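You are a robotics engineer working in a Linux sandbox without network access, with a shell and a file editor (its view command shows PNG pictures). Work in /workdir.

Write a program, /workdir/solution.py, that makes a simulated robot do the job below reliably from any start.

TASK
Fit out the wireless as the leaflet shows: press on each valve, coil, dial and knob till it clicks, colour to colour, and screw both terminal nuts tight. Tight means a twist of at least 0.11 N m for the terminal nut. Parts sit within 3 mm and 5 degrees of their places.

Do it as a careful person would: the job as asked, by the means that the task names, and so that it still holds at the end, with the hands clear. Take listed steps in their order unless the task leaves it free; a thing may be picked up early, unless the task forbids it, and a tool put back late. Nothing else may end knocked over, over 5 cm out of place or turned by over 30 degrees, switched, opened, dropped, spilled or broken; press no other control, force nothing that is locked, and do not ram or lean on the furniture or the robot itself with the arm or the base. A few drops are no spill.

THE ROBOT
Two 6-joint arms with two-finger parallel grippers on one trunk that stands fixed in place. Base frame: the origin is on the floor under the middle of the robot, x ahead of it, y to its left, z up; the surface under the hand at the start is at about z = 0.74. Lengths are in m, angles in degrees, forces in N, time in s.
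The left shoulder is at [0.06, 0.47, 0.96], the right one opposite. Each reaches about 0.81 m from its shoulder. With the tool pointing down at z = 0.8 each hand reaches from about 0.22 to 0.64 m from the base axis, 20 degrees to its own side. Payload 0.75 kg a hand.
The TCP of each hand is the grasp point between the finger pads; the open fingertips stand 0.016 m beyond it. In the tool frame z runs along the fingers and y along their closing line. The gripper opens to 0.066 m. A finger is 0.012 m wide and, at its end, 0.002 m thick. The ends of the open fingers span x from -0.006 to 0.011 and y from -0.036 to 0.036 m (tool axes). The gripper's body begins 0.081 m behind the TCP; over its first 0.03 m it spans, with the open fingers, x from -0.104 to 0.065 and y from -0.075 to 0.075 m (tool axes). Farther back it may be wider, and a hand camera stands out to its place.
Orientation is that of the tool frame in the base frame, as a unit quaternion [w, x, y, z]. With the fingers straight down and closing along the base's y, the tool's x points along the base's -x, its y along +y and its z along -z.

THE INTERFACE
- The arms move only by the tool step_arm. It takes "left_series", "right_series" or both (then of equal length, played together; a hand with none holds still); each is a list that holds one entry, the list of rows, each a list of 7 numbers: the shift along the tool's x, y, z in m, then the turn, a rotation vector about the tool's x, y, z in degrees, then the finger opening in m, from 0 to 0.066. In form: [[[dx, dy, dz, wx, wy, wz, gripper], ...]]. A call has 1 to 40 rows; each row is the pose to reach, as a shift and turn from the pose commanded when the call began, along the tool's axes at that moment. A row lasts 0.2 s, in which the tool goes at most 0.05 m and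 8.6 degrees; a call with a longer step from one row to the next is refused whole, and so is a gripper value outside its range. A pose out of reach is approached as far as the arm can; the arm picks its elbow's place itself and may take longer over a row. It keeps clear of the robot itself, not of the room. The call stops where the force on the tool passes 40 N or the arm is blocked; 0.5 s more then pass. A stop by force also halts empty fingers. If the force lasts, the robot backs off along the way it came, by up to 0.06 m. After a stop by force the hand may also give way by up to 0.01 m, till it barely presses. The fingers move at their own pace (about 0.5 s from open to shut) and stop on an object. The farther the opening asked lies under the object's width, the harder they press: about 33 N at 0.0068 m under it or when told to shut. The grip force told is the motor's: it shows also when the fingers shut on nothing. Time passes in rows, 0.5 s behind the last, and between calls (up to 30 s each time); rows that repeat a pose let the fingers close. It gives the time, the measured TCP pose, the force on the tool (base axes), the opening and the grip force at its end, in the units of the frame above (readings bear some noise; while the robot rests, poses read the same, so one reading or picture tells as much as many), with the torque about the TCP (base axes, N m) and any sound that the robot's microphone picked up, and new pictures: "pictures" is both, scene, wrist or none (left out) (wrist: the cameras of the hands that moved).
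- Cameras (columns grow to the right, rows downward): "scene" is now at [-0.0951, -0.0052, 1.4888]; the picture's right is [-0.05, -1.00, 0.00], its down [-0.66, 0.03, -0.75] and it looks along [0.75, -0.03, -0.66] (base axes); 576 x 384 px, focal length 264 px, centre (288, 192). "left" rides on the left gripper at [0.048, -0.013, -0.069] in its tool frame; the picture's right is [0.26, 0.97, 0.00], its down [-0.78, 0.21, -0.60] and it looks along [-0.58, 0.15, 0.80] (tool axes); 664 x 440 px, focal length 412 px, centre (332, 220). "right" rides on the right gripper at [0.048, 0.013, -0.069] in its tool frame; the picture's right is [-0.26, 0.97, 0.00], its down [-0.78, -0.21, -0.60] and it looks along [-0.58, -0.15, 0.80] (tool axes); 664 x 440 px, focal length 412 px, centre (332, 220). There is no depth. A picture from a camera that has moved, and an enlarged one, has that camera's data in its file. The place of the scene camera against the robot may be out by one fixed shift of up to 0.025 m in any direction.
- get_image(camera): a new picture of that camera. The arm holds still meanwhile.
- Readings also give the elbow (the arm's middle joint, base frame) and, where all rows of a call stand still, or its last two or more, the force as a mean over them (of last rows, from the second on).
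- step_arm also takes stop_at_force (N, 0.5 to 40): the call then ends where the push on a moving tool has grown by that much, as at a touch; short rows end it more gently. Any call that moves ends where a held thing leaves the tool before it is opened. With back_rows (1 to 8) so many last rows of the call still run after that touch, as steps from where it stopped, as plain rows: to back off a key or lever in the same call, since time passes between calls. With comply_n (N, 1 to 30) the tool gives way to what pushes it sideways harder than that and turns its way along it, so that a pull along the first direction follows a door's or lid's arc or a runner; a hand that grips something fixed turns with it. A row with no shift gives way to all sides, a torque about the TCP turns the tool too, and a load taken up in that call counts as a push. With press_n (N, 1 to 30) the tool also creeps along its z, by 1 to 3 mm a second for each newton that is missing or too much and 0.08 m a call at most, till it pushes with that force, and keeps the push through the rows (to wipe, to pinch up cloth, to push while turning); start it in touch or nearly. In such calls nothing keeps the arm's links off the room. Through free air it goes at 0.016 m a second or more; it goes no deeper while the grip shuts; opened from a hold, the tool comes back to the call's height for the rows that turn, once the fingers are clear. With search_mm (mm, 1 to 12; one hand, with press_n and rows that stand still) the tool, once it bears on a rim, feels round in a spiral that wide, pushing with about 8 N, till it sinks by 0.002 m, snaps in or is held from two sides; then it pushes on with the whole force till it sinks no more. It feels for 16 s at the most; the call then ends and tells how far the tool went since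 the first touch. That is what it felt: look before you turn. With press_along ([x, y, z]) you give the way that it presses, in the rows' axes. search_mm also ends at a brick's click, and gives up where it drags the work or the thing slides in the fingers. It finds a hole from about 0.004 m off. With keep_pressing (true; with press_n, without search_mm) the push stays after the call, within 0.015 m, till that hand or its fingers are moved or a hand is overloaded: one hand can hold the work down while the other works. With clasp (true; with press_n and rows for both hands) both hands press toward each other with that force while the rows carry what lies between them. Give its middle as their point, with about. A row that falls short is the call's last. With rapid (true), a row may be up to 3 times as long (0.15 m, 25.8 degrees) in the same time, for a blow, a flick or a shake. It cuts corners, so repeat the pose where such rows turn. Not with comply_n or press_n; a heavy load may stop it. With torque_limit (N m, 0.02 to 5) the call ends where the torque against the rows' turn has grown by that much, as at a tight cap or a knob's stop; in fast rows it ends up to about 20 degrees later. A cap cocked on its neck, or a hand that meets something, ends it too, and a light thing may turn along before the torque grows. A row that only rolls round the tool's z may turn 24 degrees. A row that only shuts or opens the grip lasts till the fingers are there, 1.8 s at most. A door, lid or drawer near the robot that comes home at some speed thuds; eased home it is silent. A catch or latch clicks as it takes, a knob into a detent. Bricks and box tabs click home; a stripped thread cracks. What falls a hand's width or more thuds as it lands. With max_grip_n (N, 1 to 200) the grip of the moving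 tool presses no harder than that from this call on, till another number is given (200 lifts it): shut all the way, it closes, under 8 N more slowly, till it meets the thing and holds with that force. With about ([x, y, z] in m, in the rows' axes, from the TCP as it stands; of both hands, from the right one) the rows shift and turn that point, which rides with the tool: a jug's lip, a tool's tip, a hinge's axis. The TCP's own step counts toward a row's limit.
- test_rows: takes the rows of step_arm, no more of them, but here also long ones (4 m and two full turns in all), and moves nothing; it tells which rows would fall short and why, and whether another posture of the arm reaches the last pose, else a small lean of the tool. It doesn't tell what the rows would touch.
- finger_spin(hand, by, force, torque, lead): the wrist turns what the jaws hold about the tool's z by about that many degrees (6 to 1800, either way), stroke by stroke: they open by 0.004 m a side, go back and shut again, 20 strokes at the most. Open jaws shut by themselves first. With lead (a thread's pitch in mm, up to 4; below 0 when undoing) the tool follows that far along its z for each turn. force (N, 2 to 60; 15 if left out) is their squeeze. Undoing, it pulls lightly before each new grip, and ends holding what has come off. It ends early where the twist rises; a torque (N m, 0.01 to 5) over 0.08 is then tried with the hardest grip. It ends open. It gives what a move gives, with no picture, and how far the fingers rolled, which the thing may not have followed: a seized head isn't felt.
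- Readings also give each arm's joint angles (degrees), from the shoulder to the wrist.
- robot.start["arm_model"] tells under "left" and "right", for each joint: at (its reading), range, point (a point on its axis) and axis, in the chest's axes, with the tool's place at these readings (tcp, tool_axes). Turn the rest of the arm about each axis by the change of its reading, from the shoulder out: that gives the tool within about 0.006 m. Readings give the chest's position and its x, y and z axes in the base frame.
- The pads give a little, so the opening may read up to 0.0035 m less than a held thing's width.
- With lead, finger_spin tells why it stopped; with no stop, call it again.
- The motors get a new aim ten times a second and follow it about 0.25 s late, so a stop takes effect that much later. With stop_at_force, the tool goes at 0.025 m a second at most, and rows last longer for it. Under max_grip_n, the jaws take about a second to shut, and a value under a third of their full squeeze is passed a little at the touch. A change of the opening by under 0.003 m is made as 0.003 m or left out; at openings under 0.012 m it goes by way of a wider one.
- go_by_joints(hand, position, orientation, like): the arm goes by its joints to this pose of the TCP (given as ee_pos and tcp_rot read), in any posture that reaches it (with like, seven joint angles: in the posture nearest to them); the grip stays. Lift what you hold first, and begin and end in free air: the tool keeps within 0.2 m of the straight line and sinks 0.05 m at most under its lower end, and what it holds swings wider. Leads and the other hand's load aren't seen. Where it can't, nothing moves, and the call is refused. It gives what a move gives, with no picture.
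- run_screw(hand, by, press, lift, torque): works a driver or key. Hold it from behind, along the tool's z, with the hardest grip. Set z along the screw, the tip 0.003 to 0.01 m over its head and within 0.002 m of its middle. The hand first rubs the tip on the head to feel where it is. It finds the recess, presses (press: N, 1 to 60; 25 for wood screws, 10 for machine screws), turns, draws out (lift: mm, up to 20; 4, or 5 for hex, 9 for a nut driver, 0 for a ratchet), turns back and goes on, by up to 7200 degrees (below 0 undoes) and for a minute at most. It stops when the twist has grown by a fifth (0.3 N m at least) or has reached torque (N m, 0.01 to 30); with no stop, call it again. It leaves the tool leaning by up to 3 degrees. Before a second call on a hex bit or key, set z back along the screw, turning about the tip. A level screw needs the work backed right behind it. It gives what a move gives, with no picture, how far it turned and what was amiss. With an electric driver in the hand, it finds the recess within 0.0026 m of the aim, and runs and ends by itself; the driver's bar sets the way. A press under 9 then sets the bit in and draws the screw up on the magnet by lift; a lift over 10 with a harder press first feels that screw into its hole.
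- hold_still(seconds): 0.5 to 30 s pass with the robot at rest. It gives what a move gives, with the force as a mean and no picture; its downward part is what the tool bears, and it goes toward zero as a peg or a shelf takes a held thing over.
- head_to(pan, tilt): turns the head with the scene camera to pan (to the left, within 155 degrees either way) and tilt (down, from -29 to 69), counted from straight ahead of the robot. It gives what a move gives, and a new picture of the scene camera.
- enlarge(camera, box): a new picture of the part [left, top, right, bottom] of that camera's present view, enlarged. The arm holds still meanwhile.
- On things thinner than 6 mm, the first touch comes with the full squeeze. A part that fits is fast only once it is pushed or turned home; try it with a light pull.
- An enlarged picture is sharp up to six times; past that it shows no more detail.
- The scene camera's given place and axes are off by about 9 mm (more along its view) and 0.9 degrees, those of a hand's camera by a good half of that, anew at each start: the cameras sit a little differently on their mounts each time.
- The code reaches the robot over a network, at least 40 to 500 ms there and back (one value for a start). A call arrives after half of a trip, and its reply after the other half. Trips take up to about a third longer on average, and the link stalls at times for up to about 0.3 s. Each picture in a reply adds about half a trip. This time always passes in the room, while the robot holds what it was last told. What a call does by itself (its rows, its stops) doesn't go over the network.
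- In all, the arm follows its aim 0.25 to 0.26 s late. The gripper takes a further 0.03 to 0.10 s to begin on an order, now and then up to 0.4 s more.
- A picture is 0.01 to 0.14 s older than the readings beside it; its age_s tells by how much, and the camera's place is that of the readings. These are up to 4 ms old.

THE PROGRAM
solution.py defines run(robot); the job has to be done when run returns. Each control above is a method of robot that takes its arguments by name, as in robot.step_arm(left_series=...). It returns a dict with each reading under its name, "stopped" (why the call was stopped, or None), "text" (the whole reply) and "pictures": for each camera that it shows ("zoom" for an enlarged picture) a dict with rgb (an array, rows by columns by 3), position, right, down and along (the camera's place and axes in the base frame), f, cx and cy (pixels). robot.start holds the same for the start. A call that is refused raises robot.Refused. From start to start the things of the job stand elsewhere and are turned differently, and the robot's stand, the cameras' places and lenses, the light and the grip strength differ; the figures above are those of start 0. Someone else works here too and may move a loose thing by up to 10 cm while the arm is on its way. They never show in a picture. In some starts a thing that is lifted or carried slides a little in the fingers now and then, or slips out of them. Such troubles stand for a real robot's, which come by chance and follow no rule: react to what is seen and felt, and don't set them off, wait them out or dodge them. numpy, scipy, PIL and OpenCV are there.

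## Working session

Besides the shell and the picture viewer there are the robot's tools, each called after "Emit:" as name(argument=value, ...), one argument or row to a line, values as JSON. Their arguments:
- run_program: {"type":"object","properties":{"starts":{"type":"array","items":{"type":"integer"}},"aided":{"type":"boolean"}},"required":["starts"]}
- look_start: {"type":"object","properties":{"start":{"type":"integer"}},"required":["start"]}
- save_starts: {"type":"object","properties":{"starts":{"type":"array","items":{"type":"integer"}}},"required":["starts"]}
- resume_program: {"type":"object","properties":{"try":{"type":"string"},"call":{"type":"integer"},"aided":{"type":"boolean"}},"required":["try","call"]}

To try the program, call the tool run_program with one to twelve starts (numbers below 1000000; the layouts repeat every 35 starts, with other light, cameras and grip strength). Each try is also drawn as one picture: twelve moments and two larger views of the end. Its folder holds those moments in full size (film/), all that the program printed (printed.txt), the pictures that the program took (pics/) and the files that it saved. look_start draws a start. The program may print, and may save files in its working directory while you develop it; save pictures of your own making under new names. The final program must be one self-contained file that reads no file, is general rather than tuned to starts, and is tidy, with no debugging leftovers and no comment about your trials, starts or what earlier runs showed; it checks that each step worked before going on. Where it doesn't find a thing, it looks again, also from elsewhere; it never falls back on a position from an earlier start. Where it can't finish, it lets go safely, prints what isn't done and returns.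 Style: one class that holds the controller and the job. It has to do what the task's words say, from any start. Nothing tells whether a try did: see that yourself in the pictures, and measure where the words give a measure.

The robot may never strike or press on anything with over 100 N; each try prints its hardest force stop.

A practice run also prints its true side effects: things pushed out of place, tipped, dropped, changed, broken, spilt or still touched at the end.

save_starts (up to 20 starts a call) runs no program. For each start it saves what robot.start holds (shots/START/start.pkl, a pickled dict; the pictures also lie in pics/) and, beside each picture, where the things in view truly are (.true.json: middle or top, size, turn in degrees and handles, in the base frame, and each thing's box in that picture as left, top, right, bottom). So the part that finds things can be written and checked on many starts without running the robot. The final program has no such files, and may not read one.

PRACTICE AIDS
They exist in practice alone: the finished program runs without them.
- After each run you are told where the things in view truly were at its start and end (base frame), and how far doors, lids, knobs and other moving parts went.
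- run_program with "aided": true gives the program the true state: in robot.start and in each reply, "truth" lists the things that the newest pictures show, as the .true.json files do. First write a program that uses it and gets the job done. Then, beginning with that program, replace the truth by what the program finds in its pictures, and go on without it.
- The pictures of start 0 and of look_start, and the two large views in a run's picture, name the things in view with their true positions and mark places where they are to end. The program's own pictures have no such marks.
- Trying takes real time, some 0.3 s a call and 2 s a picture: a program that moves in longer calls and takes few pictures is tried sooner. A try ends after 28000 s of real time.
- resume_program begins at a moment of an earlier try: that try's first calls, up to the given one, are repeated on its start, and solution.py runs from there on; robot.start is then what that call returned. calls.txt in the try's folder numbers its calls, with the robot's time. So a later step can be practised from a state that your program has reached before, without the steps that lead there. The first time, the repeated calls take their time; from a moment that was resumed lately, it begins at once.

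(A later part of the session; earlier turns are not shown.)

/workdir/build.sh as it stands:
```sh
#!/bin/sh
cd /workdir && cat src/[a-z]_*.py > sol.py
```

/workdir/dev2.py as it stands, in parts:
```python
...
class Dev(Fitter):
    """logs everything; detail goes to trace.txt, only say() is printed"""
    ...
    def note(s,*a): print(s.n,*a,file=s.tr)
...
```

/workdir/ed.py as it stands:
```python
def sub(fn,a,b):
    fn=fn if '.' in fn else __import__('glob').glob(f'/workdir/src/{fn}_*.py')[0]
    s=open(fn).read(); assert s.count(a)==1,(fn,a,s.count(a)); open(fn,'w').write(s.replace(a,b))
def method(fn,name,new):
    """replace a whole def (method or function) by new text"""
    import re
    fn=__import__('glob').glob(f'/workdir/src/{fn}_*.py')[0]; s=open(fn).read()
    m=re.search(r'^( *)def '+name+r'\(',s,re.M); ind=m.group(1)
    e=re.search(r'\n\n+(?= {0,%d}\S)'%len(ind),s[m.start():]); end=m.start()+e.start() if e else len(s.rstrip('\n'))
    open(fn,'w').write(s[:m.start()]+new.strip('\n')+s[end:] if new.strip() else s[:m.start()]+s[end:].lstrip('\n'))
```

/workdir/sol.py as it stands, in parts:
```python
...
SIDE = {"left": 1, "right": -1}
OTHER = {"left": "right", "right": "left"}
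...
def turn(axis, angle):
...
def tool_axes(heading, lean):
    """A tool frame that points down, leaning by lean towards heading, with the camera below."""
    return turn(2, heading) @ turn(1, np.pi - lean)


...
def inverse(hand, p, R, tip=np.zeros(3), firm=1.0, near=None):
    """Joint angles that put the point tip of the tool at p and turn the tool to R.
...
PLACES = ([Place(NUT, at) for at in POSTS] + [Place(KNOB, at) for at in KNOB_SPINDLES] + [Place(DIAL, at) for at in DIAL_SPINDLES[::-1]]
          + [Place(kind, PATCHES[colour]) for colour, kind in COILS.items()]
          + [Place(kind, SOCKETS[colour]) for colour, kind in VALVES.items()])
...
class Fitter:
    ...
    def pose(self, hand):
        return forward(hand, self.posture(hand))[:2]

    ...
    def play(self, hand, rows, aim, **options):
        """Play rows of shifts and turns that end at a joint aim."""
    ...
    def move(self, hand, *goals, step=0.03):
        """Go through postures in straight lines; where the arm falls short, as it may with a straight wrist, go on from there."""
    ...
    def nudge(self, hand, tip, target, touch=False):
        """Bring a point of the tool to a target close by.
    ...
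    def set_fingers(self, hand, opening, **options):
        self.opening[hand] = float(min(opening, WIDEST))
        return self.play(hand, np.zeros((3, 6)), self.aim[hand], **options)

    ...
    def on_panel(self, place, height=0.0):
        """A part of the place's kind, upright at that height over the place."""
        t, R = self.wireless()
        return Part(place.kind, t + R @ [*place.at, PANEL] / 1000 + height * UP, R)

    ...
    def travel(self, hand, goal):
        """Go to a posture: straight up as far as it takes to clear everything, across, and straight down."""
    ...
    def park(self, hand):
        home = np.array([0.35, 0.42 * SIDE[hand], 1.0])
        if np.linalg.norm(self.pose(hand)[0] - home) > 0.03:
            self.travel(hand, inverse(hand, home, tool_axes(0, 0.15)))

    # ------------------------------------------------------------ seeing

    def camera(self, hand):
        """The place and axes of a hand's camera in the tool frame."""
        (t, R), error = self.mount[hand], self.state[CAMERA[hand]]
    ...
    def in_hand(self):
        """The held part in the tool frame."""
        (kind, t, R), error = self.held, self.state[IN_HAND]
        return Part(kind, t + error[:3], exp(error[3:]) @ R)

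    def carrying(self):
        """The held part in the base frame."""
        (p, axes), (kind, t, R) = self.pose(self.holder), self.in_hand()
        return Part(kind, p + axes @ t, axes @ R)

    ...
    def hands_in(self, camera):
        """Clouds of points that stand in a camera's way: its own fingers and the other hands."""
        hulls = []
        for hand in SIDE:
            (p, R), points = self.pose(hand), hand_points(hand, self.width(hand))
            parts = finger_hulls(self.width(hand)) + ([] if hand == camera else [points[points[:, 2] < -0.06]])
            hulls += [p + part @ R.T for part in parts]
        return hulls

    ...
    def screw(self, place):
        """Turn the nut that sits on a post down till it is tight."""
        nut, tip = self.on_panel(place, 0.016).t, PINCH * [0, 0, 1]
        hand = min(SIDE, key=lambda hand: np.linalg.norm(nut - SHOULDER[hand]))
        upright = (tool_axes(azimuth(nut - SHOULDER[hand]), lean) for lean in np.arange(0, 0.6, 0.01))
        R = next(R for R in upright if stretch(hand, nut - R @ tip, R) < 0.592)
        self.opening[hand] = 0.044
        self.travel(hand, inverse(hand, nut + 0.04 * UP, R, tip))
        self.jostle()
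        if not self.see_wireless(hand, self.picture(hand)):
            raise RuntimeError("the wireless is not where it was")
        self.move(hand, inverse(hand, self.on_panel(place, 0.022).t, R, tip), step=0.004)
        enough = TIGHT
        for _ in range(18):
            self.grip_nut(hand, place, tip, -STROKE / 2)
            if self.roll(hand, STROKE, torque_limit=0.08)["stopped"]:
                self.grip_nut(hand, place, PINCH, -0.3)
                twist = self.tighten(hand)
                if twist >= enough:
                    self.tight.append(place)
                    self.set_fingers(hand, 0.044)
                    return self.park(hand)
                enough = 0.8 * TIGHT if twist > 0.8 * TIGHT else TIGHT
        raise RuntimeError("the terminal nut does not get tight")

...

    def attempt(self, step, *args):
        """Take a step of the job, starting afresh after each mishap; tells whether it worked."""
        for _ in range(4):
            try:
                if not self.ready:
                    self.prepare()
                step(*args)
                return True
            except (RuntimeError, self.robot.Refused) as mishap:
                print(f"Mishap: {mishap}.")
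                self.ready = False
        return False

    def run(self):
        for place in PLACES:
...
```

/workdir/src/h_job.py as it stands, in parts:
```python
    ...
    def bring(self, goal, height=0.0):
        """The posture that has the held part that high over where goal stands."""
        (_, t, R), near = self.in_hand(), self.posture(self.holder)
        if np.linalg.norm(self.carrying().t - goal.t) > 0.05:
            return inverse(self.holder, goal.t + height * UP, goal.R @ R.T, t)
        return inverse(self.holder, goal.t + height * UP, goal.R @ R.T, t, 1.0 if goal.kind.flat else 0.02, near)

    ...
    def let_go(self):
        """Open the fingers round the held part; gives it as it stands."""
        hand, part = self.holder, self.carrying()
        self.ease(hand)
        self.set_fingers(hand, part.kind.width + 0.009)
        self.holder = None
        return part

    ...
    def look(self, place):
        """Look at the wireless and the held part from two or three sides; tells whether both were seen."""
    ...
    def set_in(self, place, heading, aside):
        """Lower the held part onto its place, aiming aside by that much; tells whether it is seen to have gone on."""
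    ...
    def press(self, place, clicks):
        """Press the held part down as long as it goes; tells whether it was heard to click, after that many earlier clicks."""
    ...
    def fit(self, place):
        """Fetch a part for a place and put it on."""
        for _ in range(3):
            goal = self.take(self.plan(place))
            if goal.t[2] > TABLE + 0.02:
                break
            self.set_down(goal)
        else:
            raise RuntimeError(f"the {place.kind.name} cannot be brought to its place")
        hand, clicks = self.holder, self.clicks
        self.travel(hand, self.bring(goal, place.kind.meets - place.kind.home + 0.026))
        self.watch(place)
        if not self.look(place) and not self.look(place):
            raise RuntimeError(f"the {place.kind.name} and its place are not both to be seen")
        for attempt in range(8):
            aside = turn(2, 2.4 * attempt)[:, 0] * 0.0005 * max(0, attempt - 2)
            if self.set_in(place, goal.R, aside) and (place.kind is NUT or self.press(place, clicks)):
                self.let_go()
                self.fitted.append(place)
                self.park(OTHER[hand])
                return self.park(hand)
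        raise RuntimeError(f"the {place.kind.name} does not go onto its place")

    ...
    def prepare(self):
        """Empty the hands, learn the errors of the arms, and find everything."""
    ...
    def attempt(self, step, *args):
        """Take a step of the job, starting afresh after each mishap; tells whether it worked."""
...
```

```bash
cd /workdir && cat src/b_vis.py src/c_shapes.py; cat dev2.py solution.py
```

```text
# ---------------------------------------------------------------- fitting outlines to pictures

View = namedtuple("View", "rgb t R f c fields")
Fit = namedtuple("Fit", "t R shift weight agree count")
MOUNT = {hand: (np.array([0.0478, -0.0129 * side, -0.0693]),
                np.array([[0.2558 * side, -0.7758, -0.5767], [0.9667, 0.2055 * side, 0.1524 * side], [0.0, -0.5965, 0.8026]]))
         for hand, side in SIDE.items()}
LIGHT, DARK, ANY = (0.33, 0.33, 0.33), (-0.33, -0.33, -0.33), (0, 0, 0)


def view_of(picture, t=None, R=None):
    if t is None:
        t, R = np.array(picture["position"]), np.transpose([picture["right"], picture["down"], picture["along"]])
    U, _, V = np.linalg.svd(R)
    rgb = cv2.GaussianBlur(np.asarray(picture["rgb"], np.float32), (0, 0), 0.8)
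    return View(rgb, t, U @ V, picture["f"], np.array([picture["cx"], picture["cy"]]) - 0.5, {})


def project(view, points):
    seen = (points - view.t) @ view.R
    return view.c + view.f * seen[..., :2] / np.maximum(seen[..., 2:], 1e-3)


def inside(view, pixels, margin=0):
    return ((pixels > 3 - margin) & (pixels < np.array(view.rgb.shape[1::-1]) - 4 + margin)).all(-1)


def sample(view, pixels):
    x, y = np.float32(pixels).reshape(-1, pixels.shape[-2], 2).transpose(2, 0, 1)
    return cv2.remap(view.rgb, x, y, cv2.INTER_LINEAR, borderMode=cv2.BORDER_REPLICATE).reshape(*pixels.shape[:-1], 3)


def blinded(view, hulls):
    """The view without what lies behind each of these clouds of points."""
    rgb = view.rgb.copy()
    for points in hulls:
        points = points[(points - view.t) @ view.R[:, 2] > 0.01]
        if len(points) > 2:
            cv2.fillConvexPoly(rgb, cv2.convexHull(np.int32(project(view, points))), (np.nan,) * 3)
    return view._replace(rgb=rgb, fields={})


def spread(mm, degrees):
    """The covariance of a shift and a turn."""
    return np.diag(np.r_[np.ones(3) * mm / 1000, np.ones(3) * np.radians(degrees)] ** 2)


def edges_in(view, outline, t, R, margin=0):
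    """Points, pixels, inward normals and colours of the outline of a thing at t, R, as far as the view shows it."""
    table = outline((view.t - t) @ R * 1000)
    points = t + table[:, :3] @ R.T / 1000
    pixels = project(view, points)
    along, inward = (project(view, points + table[:, k:k + 3] @ R.T * 1e-4) - pixels for k in (3, 6))
    normals = along[:, ::-1] * [-1, 1] / (np.linalg.norm(along, axis=1)[:, None] + 1e-12)
    normals *= np.sign((normals * inward).sum(1))[:, None]
    seen = inside(view, pixels, margin)
    if not margin:
        seen[seen] = np.isfinite(view.rgb[pixels[seen, 1].astype(int), pixels[seen, 0].astype(int), 0])
    return points[seen], pixels[seen], normals[seen], table[seen, 9:]


def leverage(view, points, pixels, normals, t):
    """How far each edge point goes along its normal as the thing shifts, and as it turns about t."""
    push = np.transpose([((project(view, points + e * 1e-5) - pixels) * normals).sum(1) for e in np.eye(3)]) * 1e5
    return np.c_[push, np.cross(points - t, push)]


def slope_field(view, colour, cell):
    """The ways in which a colour rises across the picture, at every cell-th pixel and within a blank border."""
    if (colour, cell) not in view.fields:
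        level = cv2.GaussianBlur(view.rgb @ np.float32(colour if any(colour) else LIGHT), (0, 0), cell * 0.7)
        slopes = np.nan_to_num(np.stack(np.gradient(level[::cell, ::cell], axis=(1, 0)), 2))
        slopes /= np.linalg.norm(slopes, axis=2)[..., None] + 5
        view.fields[colour, cell] = np.pad(slopes, [(100, 100), (100, 100), (0, 0)])
    return view.fields[colour, cell]


def vote(view, outline, t, R, doubt, reach, trials=np.zeros((1, 6))):
    """Slide the outline over the picture by up to reach pixels; gives the votes for the best shift and turn, and that."""
    cell = int(max(2, np.ceil(reach / 24)))
    r, best = int(np.ceil(reach / cell)), (0.0, np.zeros(6))
    for x in trials:
        points, pixels, normals, colours = edges_in(view, outline, t + x[:3], exp(x[3:]) @ R, r * cell)
        votes = np.zeros((2 * r + 1, 2 * r + 1), np.float32)
        corners = np.round(pixels / cell).astype(int) + 100 - r
        for (u, v), normal, colour in zip(corners, np.float32(normals), map(tuple, colours)):
            match = slope_field(view, colour, cell)[v:v + 2 * r + 1, u:u + 2 * r + 1] @ normal
            match = np.maximum(match, 0 if any(colour) else -match)
            votes += match * match * match
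        if votes.max() > best[0]:
            slide = np.array(np.unravel_index(votes.argmax(), votes.shape)[::-1]) - r
            J = leverage(view, points, pixels, normals, t + x[:3]) / cell
            best = votes.max(), x + np.linalg.solve(J.T @ J + np.linalg.inv(doubt), J.T @ (normals @ slide))
    return best


def colour_steps(view, pixels, normals, colours, span):
    """Offsets and weights of the steps in colour within span pixels to either side of each edge point."""
    k = np.arange(-span - 2, span + 3)
    profile = sample(view, pixels[:, None] + k[:, None] * normals[:, None])
    change = np.nan_to_num(profile[:, 2:] - profile[:, :-2]) / 2
    slope = np.where(colours.any(1)[:, None], (change * colours[:, None]).sum(2), np.linalg.norm(change, axis=2) / 2)
    a, b, c = slope[:, :-2], slope[:, 1:-1], slope[:, 2:]
    peak = (b > a) & (b >= c) & (b > 1.5)
    offsets = k[2:-2] + np.where(peak, 0.5 * (a - c) / np.minimum(a - 2 * b + c, -1e-6), 0)
    return offsets, peak * b**2 / (b**2 + 25) * (b / np.maximum(b.max(1, keepdims=True), 1e-3)) ** 2


def align(sights, t0, R0, doubt, start=np.zeros(6), spans=(12, 8, 5, 4, 4)):
    """Fit a thing's pose to its edges in (view, outline) pairs; doubt is the covariance of its shift and turn."""
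    x, firm = start, np.linalg.inv(doubt)
    for span in spans:
        t, R, found = t0 + x[:3], exp(x[3:]) @ R0, []
        for view, outline in sights:
            points, pixels, normals, colours = edges_in(view, outline, t, R)
            if len(points):
                found.append((leverage(view, points, pixels, normals, t), *colour_steps(view, pixels, normals, colours, span)))
        if not found:
            return Fit(t0, R0, np.zeros(6), np.zeros((6, 6)), 0.0, 0)
        J, offsets, weights = map(np.concatenate, zip(*found))
        step = np.zeros(6)
        for width in np.geomspace(span / 2, max(span / 6, 0.9), 8):
            share = weights * np.exp(-0.5 * ((offsets - (J @ step)[:, None]) / width) ** 2)
            total = share.sum(1)
            w = total / (total + 0.15)
            weight = J.T @ (J * w[:, None]) / width**2
            pull = J.T @ (w * (share * offsets).sum(1) / (total + 1e-9)) / width**2
            step = np.linalg.solve(weight + firm, pull - firm @ x)
        x = x + step
    return Fit(t0 + x[:3], exp(x[3:]) @ R0, x, weight, w.mean(), len(w))


def locate(view, outline, t, R, doubt):
    """Fit a thing's pose from as far off as its doubt allows; gives None where nothing fits."""
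    points, pixels, normals, _ = edges_in(view, outline, t, R, 30)
    if len(points) < 15:
        return None
    J = leverage(view, points, pixels, normals, t)
    blur = np.sqrt(((J @ doubt) * J).sum(1).mean())
    fits = [align([(view, outline)], t, R, doubt)]
    if blur > 3:
        roll = np.r_[np.cross(view.R[:, 2], t - points.mean(0)), view.R[:, 2]]
        wide = min(4.0, 2 * np.degrees(np.sqrt(roll[3:] @ doubt[3:, 3:] @ roll[3:])) // 1.5)
        trials = np.outer(np.radians(1.5) * np.arange(-wide, wide + 1), roll)
        fits.append(align([(view, outline)], t, R, doubt, vote(view, outline, t, R, doubt, min(96, 2.5 * blur), trials)[1]))
    fits = [fit for fit in fits if fit.count >= 16 and fit.shift @ np.linalg.solve(doubt, fit.shift) < 12]
    return max(fits, key=lambda fit: fit.agree * fit.count**0.25, default=None)


# ---------------------------------------------------------------- what the things look like
# An outline is a table of edge points: place, tangent, the way inward, and the colour that rises inward.

RED, YELLOW, GREEN, BLUE = (1, -0.5, -0.5), (0.5, 0.5, -1), (-0.7, 1, -0.3), (-0.8, -0.2, 1)
ORANGE, PURPLE, BRASS, WOOD = (0.8, 0, -0.8), (0.3, -1, 0.7), (0.7, 0.3, -1), (1, -0.4, -0.6)
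AXIS = (0, 0)
PANEL = 56.0
COLUMNS = (-35, 23, 81, 139)
SOCKETS = {colour: (x, 62) for colour, x in zip((RED, YELLOW, GREEN, BLUE), COLUMNS)}
PATCHES = {ORANGE: (-148, 62), PURPLE: (-96, 62)}
KNOB_SPINDLES = [(x, 10) for x in COLUMNS]
DIAL_SPINDLES = [(-128, -48), (-45, -48)]
POSTS = [(60, -60), (135, -60)]


def line(a, b, inward, colour, n):
    a, b = np.array(a, float), np.array(b, float)
    points = a + np.outer(np.arange(n) + 0.5, b - a) / n
    return np.c_[points, np.tile([*(b - a) / np.linalg.norm(b - a), *inward, *colour], (n, 1))]


def arc(centre, z, r, colour, n, middle=0.0, half=np.pi):
    a = middle + half * ((2 * np.arange(n) + 1) / n - 1)
    out = np.c_[np.cos(a), np.sin(a), 0 * a]
    return np.c_[[*centre, z] + r * out, np.cross(UP, out), -out, np.tile(colour, (n, 1))]


def near_arc(centre, z, r, eye, colour, n, half=1.3):
    return arc(centre, z, r, colour, n, azimuth(eye[:2] - centre), half)


def far_arc(centre, z, r, eye, colour, n, half=np.pi / 2):
    return arc(centre, z, r, colour, n, azimuth(centre - eye[:2]), half)


def flanks(centre, r0, z0, r1, z1, eye, colour, n):
    """The two lines along which an upright cone or cylinder is seen against its ground."""
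    away, slope = eye - [*centre, z0], (r1 - r0) / (z1 - z0)
    half = np.arccos(np.clip((r0 + slope * away[2]) / (np.hypot(*away[:2]) + 1e-6), -1, 1))
    outs = [turn(2, azimuth(away) + a)[:, 0] for a in (half, -half)]
    return np.vstack([line([*centre, z0] + r0 * e, [*centre, z1] + r1 * e, -e, colour, n) for e in outs])


def unhidden(table, eye, pillars):
    """The edge points that no pillar (x, y, radius, foot, top) hides from the eye."""
    x, y, r, foot, top = np.transpose(pillars)[..., None]
    sight = eye - table[:, :3]
    low, high = np.sort(np.clip((np.array([foot, top]) - table[:, 2]) / (sight[:, 2] + 1e-9), 0, 1), axis=0)
    dx, dy = table[:, 0] - x, table[:, 1] - y
    k = np.clip(-(dx * sight[:, 0] + dy * sight[:, 1]) / ((sight[:, :2] ** 2).sum(1) + 1e-9), low, high)
    return table[~((np.hypot(dx + k * sight[:, 0], dy + k * sight[:, 1]) < r) & (high > low)).any(0)]


def wireless_outline(eye, pillars=()):
    edges, pillars = [], list(pillars)
    for colour, at in SOCKETS.items():
        edges += [arc(at, PANEL, 24.63, colour, 36), arc(at, PANEL + 11, 15.33, DARK, 28),
                  far_arc(at, PANEL + 11, 18, eye, LIGHT, 12)]
        pillars.append((*at, 17.4, PANEL, PANEL + 10.4))
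    for at in KNOB_SPINDLES + DIAL_SPINDLES:
        edges += [flanks(at, 2.8, PANEL + 1, 2.8, PANEL + 9, eye, BRASS, 4), far_arc(at, PANEL + 13, 1.7, eye, BRASS, 3, 1.0)]
        pillars.append((*at, 2.4, PANEL, PANEL + 10))
    for at in POSTS:
        edges += [far_arc(at, PANEL + 3.85, 8.66, eye, BRASS, 12), far_arc(at, PANEL + 17.1, 2, eye, BRASS, 3, 1.0),
                  flanks(at, 2.9, PANEL + 10, 2.9, PANEL + 15, eye, BRASS, 3)]
        pillars.append((*at, 2.6, PANEL, PANEL + 15))
    for s in (1, -1):
        for colour, (x, y) in PATCHES.items():
            edges += [line([x + s * 13.7, y - 24, PANEL], [x + s * 13.7, y + 24, PANEL], [-s, 0, 0], colour, 10),
                      line([x - 13.5, y + s * 24.2, PANEL], [x + 13.5, y + s * 24.2, PANEL], [0, -s, 0], colour, 7)]
            pillars.append((x, y + s * 9.5, 2.5, PANEL, PANEL + 12))
        zx, zy = PANEL - 3.8 * (s * eye[:2] > (168, 93))
        edges += [line([s * 167.7, -92, zx], [s * 167.7, 92, zx], [s, 0, 0], WOOD, 24),
                  line([-167, s * 92.6, zy], [167, s * 92.6, zy], [0, s, 0], WOOD, 40)]
        if s * eye[0] > 180:
            edges.append(line([s * 178.2, -98, 2.8], [s * 178.2, 98, 2.8], [s, 0, 0], LIGHT, 20))
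        if s * eye[1] > 105:
            edges.append(line([-173, s * 103.6, 2.8], [173, s * 103.6, 2.8], [0, s, 0], LIGHT, 30))
    return unhidden(np.vstack(edges), eye, pillars)


def knob_outline(eye):
    return np.vstack([arc(AXIS, 19.2, 7.87, BRASS, 40), near_arc(AXIS, 0.4, 12.55, eye, ANY, 14),
                      far_arc(AXIS, 18.6, 12.25, eye, ANY, 20, 1.4), flanks(AXIS, 12.8, 1.5, 12.8, 17.5, eye, ANY, 4)])


def nut_outline(eye):
    return np.vstack([arc(AXIS, 15.9, 3.19, DARK, 24), near_arc(AXIS, 7, 12.8, eye, ANY, 14),
                      near_arc(AXIS, 16, 12.2, eye, ANY, 14), far_arc(AXIS, 15.3, 12.36, eye, ANY, 20, 1.4),
                      flanks(AXIS, 12.85, 8, 12.85, 14.5, eye, ANY, 4)])


def dial_outline(eye):
    edges = [arc(AXIS, 24.1, 10.36, BRASS, 40), near_arc(AXIS, 0.8, 28.2, eye, ANY, 30, np.pi / 2),
             far_arc(AXIS, 1.6, 28.2, eye, ANY, 24), far_arc(AXIS, 23.4, 16.2, eye, ANY, 14, 1.0)]
    return unhidden(np.vstack(edges), eye, [(0, 0, 15, 3, 22)])


def valve_outline(colour, eye):
    edges = [flanks(AXIS, 14.85, 3, 14.85, 28, eye, colour, 14), flanks(AXIS, 7.5, 47, 7.5, 64, eye, DARK, 8),
             flanks(AXIS, 14.45, 38, 19.05, 56, eye, ANY, 8)]
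    if eye[2] > 8:
        edges.append(near_arc(AXIS, 1.7, 14.75, eye, colour, 20))
    if eye[2] > 38:
        edges += [far_arc(AXIS, 29.9, 14.8, eye, colour, 16, 1.3), near_arc(AXIS, 29.9, 14.8, eye, ANY, 14, 1.2)]
    return unhidden(np.vstack(edges), eye, [(0, 0, 6.8, 44, 70), (0, 0, 2.5, 30, 44)])


def coil_outline(colour, radius, eye):
    """A wound disc across x, upright on a dark block."""
    swing, middle = turn(1, np.pi / 2), np.array([0, 0, 16.6 + radius])
    seen = (eye - middle) @ swing
    if abs(seen[2]) > 12:
        near, r = np.sign(seen[2]), radius - 0.35
        disc = [far_arc(AXIS, near * 8.5, r, seen, colour, 24, 1.4), near_arc(AXIS, -near * 8.5, r, seen, colour, 24, 1.4),
                arc(AXIS, near * 9.95, 9.65, -np.array(colour), 16)]
    else:
        disc = [near_arc(AXIS, s * 10, radius - 2, seen, colour, 16, 1.0) for s in (1, -1)]
        for s, rim in zip((1, -1), disc):
            rim[:, 6:9] = 0, 0, -s
    disc = np.vstack(disc + [flanks(AXIS, radius, -7, radius, 7, seen, colour, 6)])
    disc[:, :9] = (disc[:, :9].reshape(-1, 3, 3) @ swing.T).reshape(-1, 9)
    disc[:, :3] += middle
    corners = np.array([[1, 1, 1], [-1, 1, 1], [-1, -1, 1], [1, -1, 1]]) * [9.7, 17.9, 0.4]
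    sides = list(zip(corners, np.roll(corners, -1, 0)))
    front = [(eye - a) @ np.cross(b - a, UP) > 0 for a, b in sides]
    block = [line(a, b, UP, ANY, 8) for (a, b), shown in zip(sides, front) if shown]
    block += [line(a + UP, a + 12 * UP, -a * [1, 1, 0], ANY, 6) for k, a in enumerate(corners) if front[k] != front[k - 1]]
    return np.vstack([disc[disc[:, 2] > 19], *block])


def finger_outline(opening, eye):
    finger = np.vstack([line([8.2, 0.1, 16.1], [-0.2, -0.2, 15.6], [0, 1, 0], DARK, 8),
                        line([-2.2, 0.0, 13.6], [-18.1, 4.3, -29.4], [0, 1, 0], DARK, 16),
                        line([8.65, 2.0, 14.2], [15.25, 16.5, -18.8], [-1, 0, 0], DARK, 16)])
    finger[:, 1] += opening * 500
    return np.vstack([finger, finger * [1, -1, 1, 1, -1, 1, 1, -1, 1, 1, 1, 1]])


def finger_hulls(opening):
    wedge = [[-2.5, -0.8, 16.5], [9.5, -0.8, 17], [9.5, 2.5, 17], [-29, 6, -55], [16.5, 18, -20], [-29, 42, -55]]
    root = [[16.5, 18, -20], [17.5, 30, -27], [17.5, 50, -35], [10, 50, -50], [-29, 6, -55], [-29, 50, -55]]
    return [(np.array(corners) + [0, opening * 500, 0]) * [1, s, 1] / 1000 for corners in (wedge, root) for s in (1, -1)]


# A kind of part: its outline; its body as pillars (y, radius, top); a ring on it (radius, height) and that ring's
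# tint against the table (lighter, redder, bluer); its height and width at the grip; and how high over the panel it
# stands when it meets its place and when it is home.
Kind = namedtuple("Kind", "name outline pillars ring tint grip width meets home flat", defaults=[False])
Part = namedtuple("Part", "kind t R")
Place = namedtuple("Place", "kind at")

NUT = Kind("terminal nut", nut_outline, ((0, 13, 16),), (12.5, 11), (-0.68, 0.21, -0.72), 0.0125, 0.025, 0.017, 0.004)
KNOB = Kind("knob", knob_outline, ((0, 13, 19),), (10.3, 19), (0.48, -0.14, 0.23), 0.013, 0.025, 0.0135, 0.0005)
DIAL = Kind("dial", dial_outline, ((0, 17, 24), (0, 28.5, 5)), (16.5, 14), (-1.25, 0.33, -0.26), 0.017, 0.032, 0.0135, 0.0005)
COILS = {colour: Kind(name + " coil", partial(coil_outline, colour, r), tuple((y, 11, 16 + 2 * r) for y in np.linspace(10 - r, r - 10, 4)),
                      (6, 16 + 1.63 * r), tint, 0.02 + r / 1000, 0.019, 0.012, 0.0, True)
         for name, colour, r, tint in (("purple", PURPLE, 22, (-0.35, 0.17, 0.79)), ("orange", ORANGE, 29, (-0.38, 0.38, -0.58)))}
VALVES = {colour: Kind(name + " valve", partial(valve_outline, colour), ((0, 19.5, 88),), (15, 14), tint, 0.06, 0.036, 0.011, 0.0)
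          for name, colour, tint in (("red", RED, (-0.85, 0.89, -0.36)), ("yellow", YELLOW, (-0.42, 0.05, -0.98)),
                                     ("green", GREEN, (-0.78, -0.62, 0.04)), ("blue", BLUE, (-0.6, -0.46, 1.0)))}
PLACES = ([Place(NUT, at) for at in POSTS] + [Place(KNOB, at) for at in KNOB_SPINDLES] + [Place(DIAL, at) for at in DIAL_SPINDLES[::-1]]
          + [Place(kind, PATCHES[colour]) for colour, kind in COILS.items()]
          + [Place(kind, SOCKETS[colour]) for colour, kind in VALVES.items()])


def body_of(kind):
    """Points round a part, in its own frame."""
    ring = np.array([turn(2, a)[:, 0] for a in np.arange(8) * np.pi / 4]) * 1.08
    return np.vstack([[0, y, z] + r * ring for y, r, top in kind.pillars for z in (0, top)]) / 1000




def likeness(view, kind, feet, table):
    """How well the colours fit a part of that kind that stands at each of these points."""
    (r, z), towards = kind.ring, azimuth((view.t - feet).T)[:, None] + [-0.9, -0.45, 0, 0.45, 0.9]
    ring = feet[:, None] + np.stack([r * np.cos(towards), r * np.sin(towards), z + 0 * towards], 2) / 1000
    pixels = project(view, ring)
    tint = np.log((sample(view, pixels) + 12) / (table + 12)) @ np.transpose([LIGHT, (1, -1, 0), (-0.5, -0.5, 1)])
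    match = np.exp(-0.5 * (((tint - kind.tint) / [0.33, 0.17, 0.25]) ** 2).sum(2))
    return (np.nan_to_num(match) * inside(view, pixels)).mean(1)


def settle(view, part, mm, degrees):
    """Fit a standing part from a guess that is so far out; gives how well it fits and the part, or None if it is out of view."""
    kind, t, R = part
    whole = len(kind.outline((view.t - t) @ R * 1000))
    doubt = spread([mm, mm, 2], [0.4, 0.4, min(degrees, 15) if kind.flat else 0.01])
    turns = np.arange(-(degrees // 15), degrees // 15 + 1) * np.radians(15) if kind.flat else [0]
    reach = min(96, 2.5 * mm / 1000 * view.f / np.linalg.norm(t - view.t))
    fit = align([(view, kind.outline)], t, R, doubt, vote(view, kind.outline, t, R, doubt, reach, np.outer(turns, ROLL))[1], (5, 4, 3, 3))
    if fit.count > 0.55 * whole:
        return fit.agree, Part(kind, fit.t, turn(2, azimuth(fit.R[:, 0])))


def spot(view, kinds, feet):
    """The parts of these kinds that seem to stand at any of these points, each with its score."""
    table, found = np.nanmedian(sample(view, project(view, feet[feet[:, 2] == feet[:, 2].min()][::40])), axis=0), []
    for kind in kinds:
        match = np.concatenate([likeness(view, kind, chunk, table) for chunk in np.array_split(feet, 4)])
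        for _ in range(25):
            t = feet[match.argmax()]
            if match.max() < 0.35:
                break
            match[np.linalg.norm(feet - t, axis=1) < 0.02] = 0
            agree, part = settle(view, Part(kind, t, turn(2, -np.pi / 2)), 8, 90) or (0, None)
            if agree > 0.63 and (alike := likeness(view, kind, part.t[None], table)[0]) > 0.2:
                found.append((agree + 0.15 * alike, part))
    return found
import pickle,time,atexit,cv2,traceback
import sol
from sol import *
np.set_printoptions(precision=1,suppress=True,linewidth=200)
D=np.radians
_settle=sol.settle
def settle_noted(view,part,mm,deg):
    r=_settle(view,part,mm,deg)
    if mm==3: Dev.me.note('  S',part.kind.name,*(('%.2f'%r[0],(r[1].t-part.t)*1000) if r else ('NONE',)))
    return r
sol.settle=settle_noted
class Dev(Fitter):
    """logs everything; detail goes to trace.txt, only say() is printed"""
    def __init__(s,robot):
        Dev.me=s; s.log=[]; s.n=0; s.truth=robot.start.get('truth') or []; s.tr=open('trace.txt','w')
        super().__init__(robot)
        atexit.register(s.save)
    def save(s): pickle.dump(s.log,open('log.pkl','wb')); s.tr.flush()
    def snapshot(s):
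        k=lambda p:(p.kind.name,*p[1:])
        return dict(state=s.state.copy(),doubt=s.doubt.astype(np.float64).copy(),mount=dict(s.mount),aim=dict(s.aim),astray={h:v.copy() for h,v in s.astray.items()},opening=dict(s.opening),last_seen=dict(s.last_seen),holder=s.holder,held=s.held and k(s.held),loose=[k(p) for p in s.loose],fitted=[PLACES.index(p) for p in s.fitted],tight=[PLACES.index(p) for p in s.tight],origin=s.origin and k(s.origin),calibrated=list(s.calibrated),head=s.head and (s.head.t,s.head.R,s.head.f))
    def note(s,*a): print(s.n,*a,file=s.tr)
    def say(s,*a): print(s.n,*a); s.note(*a)
    def call(s,name,**k):
        before=s.snapshot()
        r=super().call(name,**k); s.n+=1
        if r.get('truth'): s.truth=r['truth']
        by=[f.name for f in traceback.extract_stack()[:-1] if f.filename.endswith('sol.py')]
        e={a:b for a,b in r.items() if a!='pictures'}; e.update(n=s.n,name=name,args=k,before=before,by=by)
        e['cams']={c:dict(p,rgb=cv2.imencode('.jpg',p['rgb'],[cv2.IMWRITE_JPEG_QUALITY,96,cv2.IMWRITE_JPEG_SAMPLING_FACTOR,cv2.IMWRITE_JPEG_SAMPLING_FACTOR_444])[1]) for c,p in (r.get('pictures') or {}).items()}
        s.log.append(e)
        if name=='step_arm':
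            h='left' if 'left_series' in k else 'right'; x=''
            if s.holder==h:
                c=s.carrying(); pl=min(PLACES,key=lambda p:np.linalg.norm(s.on_panel(p).t-c.t)); d=(c.t-s.on_panel(pl).t)*1000
                if np.linalg.norm(d)<45: x='off %s tilt %.1f'%(d,np.degrees(np.arccos(min(1,c.R[2,2]))))
            s.note(h[0],'.'.join(b for b in by if b not in('run','fit','send','call','play')),len(k[h+'_series'][0]),'F',np.array(r[h+'_ft_force']),'Tz',r[h+'_wrist_torque'][2],'w',r[h+'_gripper_width'],x,r.get('heard') or '')
        if r.get('stopped'): (s.note if 'screw' in by else s.say)('STOP',by[-4:-1],r['stopped'][:100])
        if any('out of reach' in a for a in r): s.note('SHORT')
        if r.get('heard') and r['heard']!='snap': s.say('heard',r['heard'])
        return r
    def see_wireless(s,c,p):
        f=super().see_wireless(c,p); s.fitnote('  W',c,f); return f
    def see_held(s,c,p):
        f=super().see_held(c,p); s.fitnote('  H',c,f); return f
    def fitnote(s,tag,c,f): s.note(tag,c,*(('%.2f/%d'%(f.agree,f.count),f.shift[:3]*1000,np.degrees(f.shift[3:])) if f else ('NONE',)))
    def look(s,place):
        ok=super().look(place); d=s.carrying().t-s.on_panel(place).t; k=s.thing(place.kind.name,s.carrying().t); w=s.thing('wireless'); x=''
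        if k and w: x='true %s tilt %s'%((np.r_[k['centre'][:2],k['foot_top_z'][0]]-np.r_[w['centre'][:2],TABLE])*1000-turn(2,D(w['yaw']))@[*place.at,PANEL],k['tilt'])
        s.note('LOOK',d*1000,'tilt %.1f'%np.degrees(np.arccos(min(1,s.carrying().R[2,2]))),x); return ok
    def plan(s,place):
        g=super().plan(place); s.note('PLAN',PLACES.index(place),place.kind.name,g.hand,'lean %.0f cost %.0f'%(np.degrees(g.lean),g.cost),g.part.t*1000,g.goal.t*1000); return g
    def fit(s,place):
        super().fit(place); s.note('FITTED',place.kind.name)
    def screw(s,place):
        super().screw(place); s.note('TIGHT')
    def prepare(s):
        if s.n: s.note('PREPARE again')
        super().prepare(); m=s.missing()
        (s.say if m else s.note)('missing',[k.name for k in m])
    def attempt(s,step,*a):
        def wrapped(*a):
            try: step(*a)
            except Exception as e: s.say('MISHAP',type(e).__name__,str(e)[:150]); s.mishaps+=1; s.save(); raise
        if s.mishaps>s.patience: return False
        return super().attempt(wrapped,*a)
    mishaps=0; patience=6
    def run(s):
        todo=[p for p in PLACES if p not in s.fitted or (p.kind is NUT and p not in s.tight)]
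        if len(todo)==len(PLACES): super().run()
        else:
            for p in todo:
                if (p in s.fitted or s.attempt(s.fit,p)) and p.kind is NUT: s.attempt(s.screw,p)
        s.say('END fitted',len(s.fitted),'tight',len(s.tight),'t',s.reply['t']); s.save()
    def thing(s,name,near=None):
        c=[t for t in s.truth if name in t['name']]
        if near is not None: c.sort(key=lambda t:np.linalg.norm(np.array(t['centre'])[:2]-np.array(near)[:2]))
        return c[0] if c else None
    def resume(s,run,start,n):
        import glob
        L=pickle.load(open(glob.glob(f'/workdir/runs/{run:03d}_start{start}*/log.pkl')[0],'rb')); L={e['n']:e for e in L}; b=L[n+1]['before']
        K={p.kind.name:p.kind for p in PLACES}; P=lambda p:Part(K[p[0]],*p[1:])
        for k in ('state','doubt','mount','aim','astray','opening','last_seen','holder'): setattr(s,k,b[k])
        s.held=b['held'] and P(b['held']); s.loose=[P(p) for p in b['loose']]; s.fitted=[PLACES[i] for i in b['fitted']]; s.tight=[PLACES[i] for i in b['tight']]
        s.origin=b.get('origin') and P(b['origin']); s.calibrated=b.get('calibrated',list(SIDE)); s.ready=True
        s.head=b['head'] and View(None,*b['head'],0,{}); s.n=n
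        s.reply=[e for k,e in L.items() if k<=n and 'left_ee_pos' in e][-1]
        s.robot.start['pictures']=pickle.load(open(f'/workdir/shots/{start%35}/start.pkl','rb'))['pictures']
        return s
import sys; sys.path.insert(0,'/workdir')
from dev2 import *
class X(Dev):
    def trial(s,place,goal,aside,n=8,mm=3):
        hand,kind=s.holder,place.kind
        def g():
            part=s.on_panel(place,kind.meets); return Part(kind,part.t+aside,part.R if kind.flat else goal.R)
        s.move(hand,s.bring(g(),.02),s.bring(g(),.013),step=.004)
        for h in (.007,.003,.002): s.nudge(hand,s.in_hand().t,g().t+h*UP)
        s.look(place); s.say('before',((s.carrying().t-s.on_panel(place).t)*1000)); t0=s.reply['t']
        R=forward(hand,s.aim[hand])[1]
        r=s.play(hand,np.zeros((3,6)),s.aim[hand],press_n=n,search_mm=mm,press_along=(-UP@s.pose(hand)[1]).tolist())
        s.aim[hand]=s.joints(hand)+np.clip(s.lead(hand),-.03,.03); s.astray[hand]*=0
        s.say('dt',r['t']-t0,r['text'][r['text'].index('right_elbow')+40:][:260].replace('\n',' | '))
        s.look(place); s.say('after',((s.carrying().t-s.on_panel(place).t)*1000),r[hand+'_ft_force'],'tilt %.1f'%np.degrees(np.arccos(s.carrying().R[2,2])))
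def run(robot):
    x=X(robot).resume(27,0,528); place=PLACES[8]; goal=x.on_panel(place)
    x.look(place)
    for a in ([0,0],[2,0],[-1.5,1.5],[0,-2],[-1.5,-1.5]):
        c=x.clicks; x.trial(place,goal,np.r_[a,0]/1000)
        if x.clicks>c: break
    else: x.press(place,c)
    x.let_go(); x.fitted.append(place); x.park('right'); x.park('left')
    x.run()
```

```bash
cd /workdir && cat ed.py tr.sh && python - <<'E'
from ed import *
method('h','set_in','''    def set_in(self, place, heading, feel):
        """Lower the held part onto its place, by sight alone or also by feel; tells whether it is seen to have gone on."""
        hand, kind = self.holder, place.kind

        def goal():
            part = self.on_panel(place, kind.meets)
            return part if kind.flat else part._replace(R=heading)

        def lower(height):
            self.nudge(hand, self.in_hand().t, goal().t + height * UP, touch=height < 0.001)
            return self.carrying().t - goal().t

        self.move(hand, self.bring(goal(), 0.02), self.bring(goal(), 0.015), step=0.004)
        lower(min(0.008, (self.carrying().t - goal().t)[2] - 0.002))
        self.look(place)
        off = self.carrying().t - goal().t
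        for _ in range(4):
            if off[2] < 0.001 or off[2] < 0.0045 and np.linalg.norm(off[:2]) < 0.0006:
                break
            off = lower(min(0.0035, off[2] - 0.001))
        if feel:
            self.play(hand, np.zeros((3, 6)), self.aim[hand], press_n=8, search_mm=3, press_along=(-UP @ self.pose(hand)[1]).tolist())
        else:
            lower(-0.0025)
            lower(-0.0065)
        self.look(place)
        return (self.carrying().t - goal().t)[2] < -0.0015
''')
sub('h','''            aside = turn(2, 2.4 * attempt)[:, 0] * 0.0005 * max(0, attempt - 2)
            if self.set_in(place, goal.R, aside) and (place.kind is NUT or self.press(place, clicks)):
                self.let_go()
                self.fitted.append(place)
                self.park(OTHER[hand])
                return self.park(hand)
''','''            if self.set_in(place, goal.R, attempt % 3 > 0) and (place.kind is NUT or self.press(place, clicks)):
                self.fitted.append(place)
                self.let_go()
                self.park(OTHER[hand])
                return self.park(hand)
''')
method('h','attempt','''    def attempt(self, step, done, *args):
        """Take a step of the job till it is done, starting afresh after each mishap; tells whether it is."""
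        for _ in range(4):
            try:
                if not self.ready:
                    self.prepare()
                step(*args)
            except (RuntimeError, self.robot.Refused) as mishap:
                print(f"Mishap: {mishap}.")
                self.ready = False
            if done():
                return True
        return False
''')
E
grep -n "def run" -A10 src/h_job.py
```

```text
def sub(fn,a,b):
    fn=fn if '.' in fn else __import__('glob').glob(f'/workdir/src/{fn}_*.py')[0]
    s=open(fn).read(); assert s.count(a)==1,(fn,a,s.count(a)); open(fn,'w').write(s.replace(a,b))
def method(fn,name,new):
    """replace a whole def (method or function) by new text"""
    import re
    fn=__import__('glob').glob(f'/workdir/src/{fn}_*.py')[0]; s=open(fn).read()
    m=re.search(r'^( *)def '+name+r'\(',s,re.M); ind=m.group(1)
    e=re.search(r'\n\n+(?= {0,%d}\S)'%len(ind),s[m.start():]); end=m.start()+e.start() if e else len(s.rstrip('\n'))
    open(fn,'w').write(s[:m.start()]+new.strip('\n')+s[end:] if new.strip() else s[:m.start()]+s[end:].lstrip('\n'))
#!/bin/sh
# tr.sh run start from to [all]
f=$(ls -d runs/$(printf %03d $1)_start$2*/ | head -1)trace.txt
awk -v a=$3 -v b=$4 '$1>=a && $1<=b' $f | { if [ -z "$5" ]; then grep -v "^[0-9]*   [HWS] "; else cat; fi; } | cut -c1-170 | sed 's/set_in\.//; s/attempt.//; s/screw\./s./; s/travel.move/tm/; s/set_fingers/fing/; s/lower.nudge/ln/; s/  */ /g; s/\[ /[/g'
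259:    def run(self):
260-        for place in PLACES:
261-            self.wary = {hand: 0 * LEANS for hand in SIDE}
262-            if self.attempt(self.fit, place) and place.kind is NUT:
263-                self.attempt(self.screw, place)
264-        self.attempt(self.withdraw)
265-        undone = [f"a {place.kind.name} is not fitted" for place in PLACES if place not in self.fitted]
266-        undone += ["a terminal nut is not tight" for place in self.fitted if place.kind is NUT and place not in self.tight]
267-        print("Not done: " + "; ".join(undone) + "." if undone else "The wireless is fitted out.")
```

```bash
cd /workdir && python - <<'E'
from ed import *
sub('h','''                self.fitted.append(place)
                self.let_go()
                self.park(OTHER[hand])
                return self.park(hand)
''','''                self.let_go()
                return self.fitted.append(place)
''')
sub('h','''                    self.tight.append(place)
                    self.set_fingers(hand, 0.044)
                    return self.park(hand)
''','''                    self.set_fingers(hand, 0.044)
                    return self.tight.append(place)
''')
method('h','attempt','''    def attempt(self, step, *args):
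        """Take a step of the job, starting afresh after each mishap; tells whether it worked."""
        for _ in range(4):
            try:
                if not self.ready:
                    self.prepare()
                self.park_both()
                step(*args)
                return True
            except (RuntimeError, self.robot.Refused) as mishap:
                print(f"Mishap: {mishap}.")
                self.ready = False
        return False
''')
sub('d','''            self.travel(hand, inverse(hand, home, tool_axes(0, 0.15)))
''','''            self.travel(hand, inverse(hand, home, tool_axes(0, 0.15)))

    def park_both(self):
        for hand in sorted(SIDE, key=lambda hand: -self.pose(hand)[0][2]):
            self.park(hand)
''')
sub('f','''        for hand in SIDE:
            self.park(hand)
        kinds, found''','''        self.park_both()
        kinds, found''')
sub('c','''




def likeness''','''


def likeness''')
sub('dev2.py','''    def plan(s,place):''','''    def set_in(s,place,heading,feel):
        if s.flip and (PLACES.index(place)+s.flip)%2: feel=not feel
        ok=super().set_in(place,heading,feel); s.note('SETIN',place.kind.name.replace(' ','_'),'feel' if feel else 'sight',ok); return ok
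    flip=0
    def plan(s,place):''')
sub('dev2.py',"(s.note if 'screw' in by else s.say)('STOP',by[-4:-1],r['stopped'][:100])","(s.note if 'screw' in by or 'search_mm' in k else s.say)('STOP',by[-4:-1],r['stopped'][:200])")
E
./build.sh; cat > solution.py <<'E'
import sys; sys.path.insert(0,'/workdir')
from dev2 import *
def run(robot):
    d=Dev(robot); d.flip=1+int(robot.start['left_ee_pos'][0]*1e4)%2; d.run()
E
python -c "import dev2"
```

```text
(no output)
```

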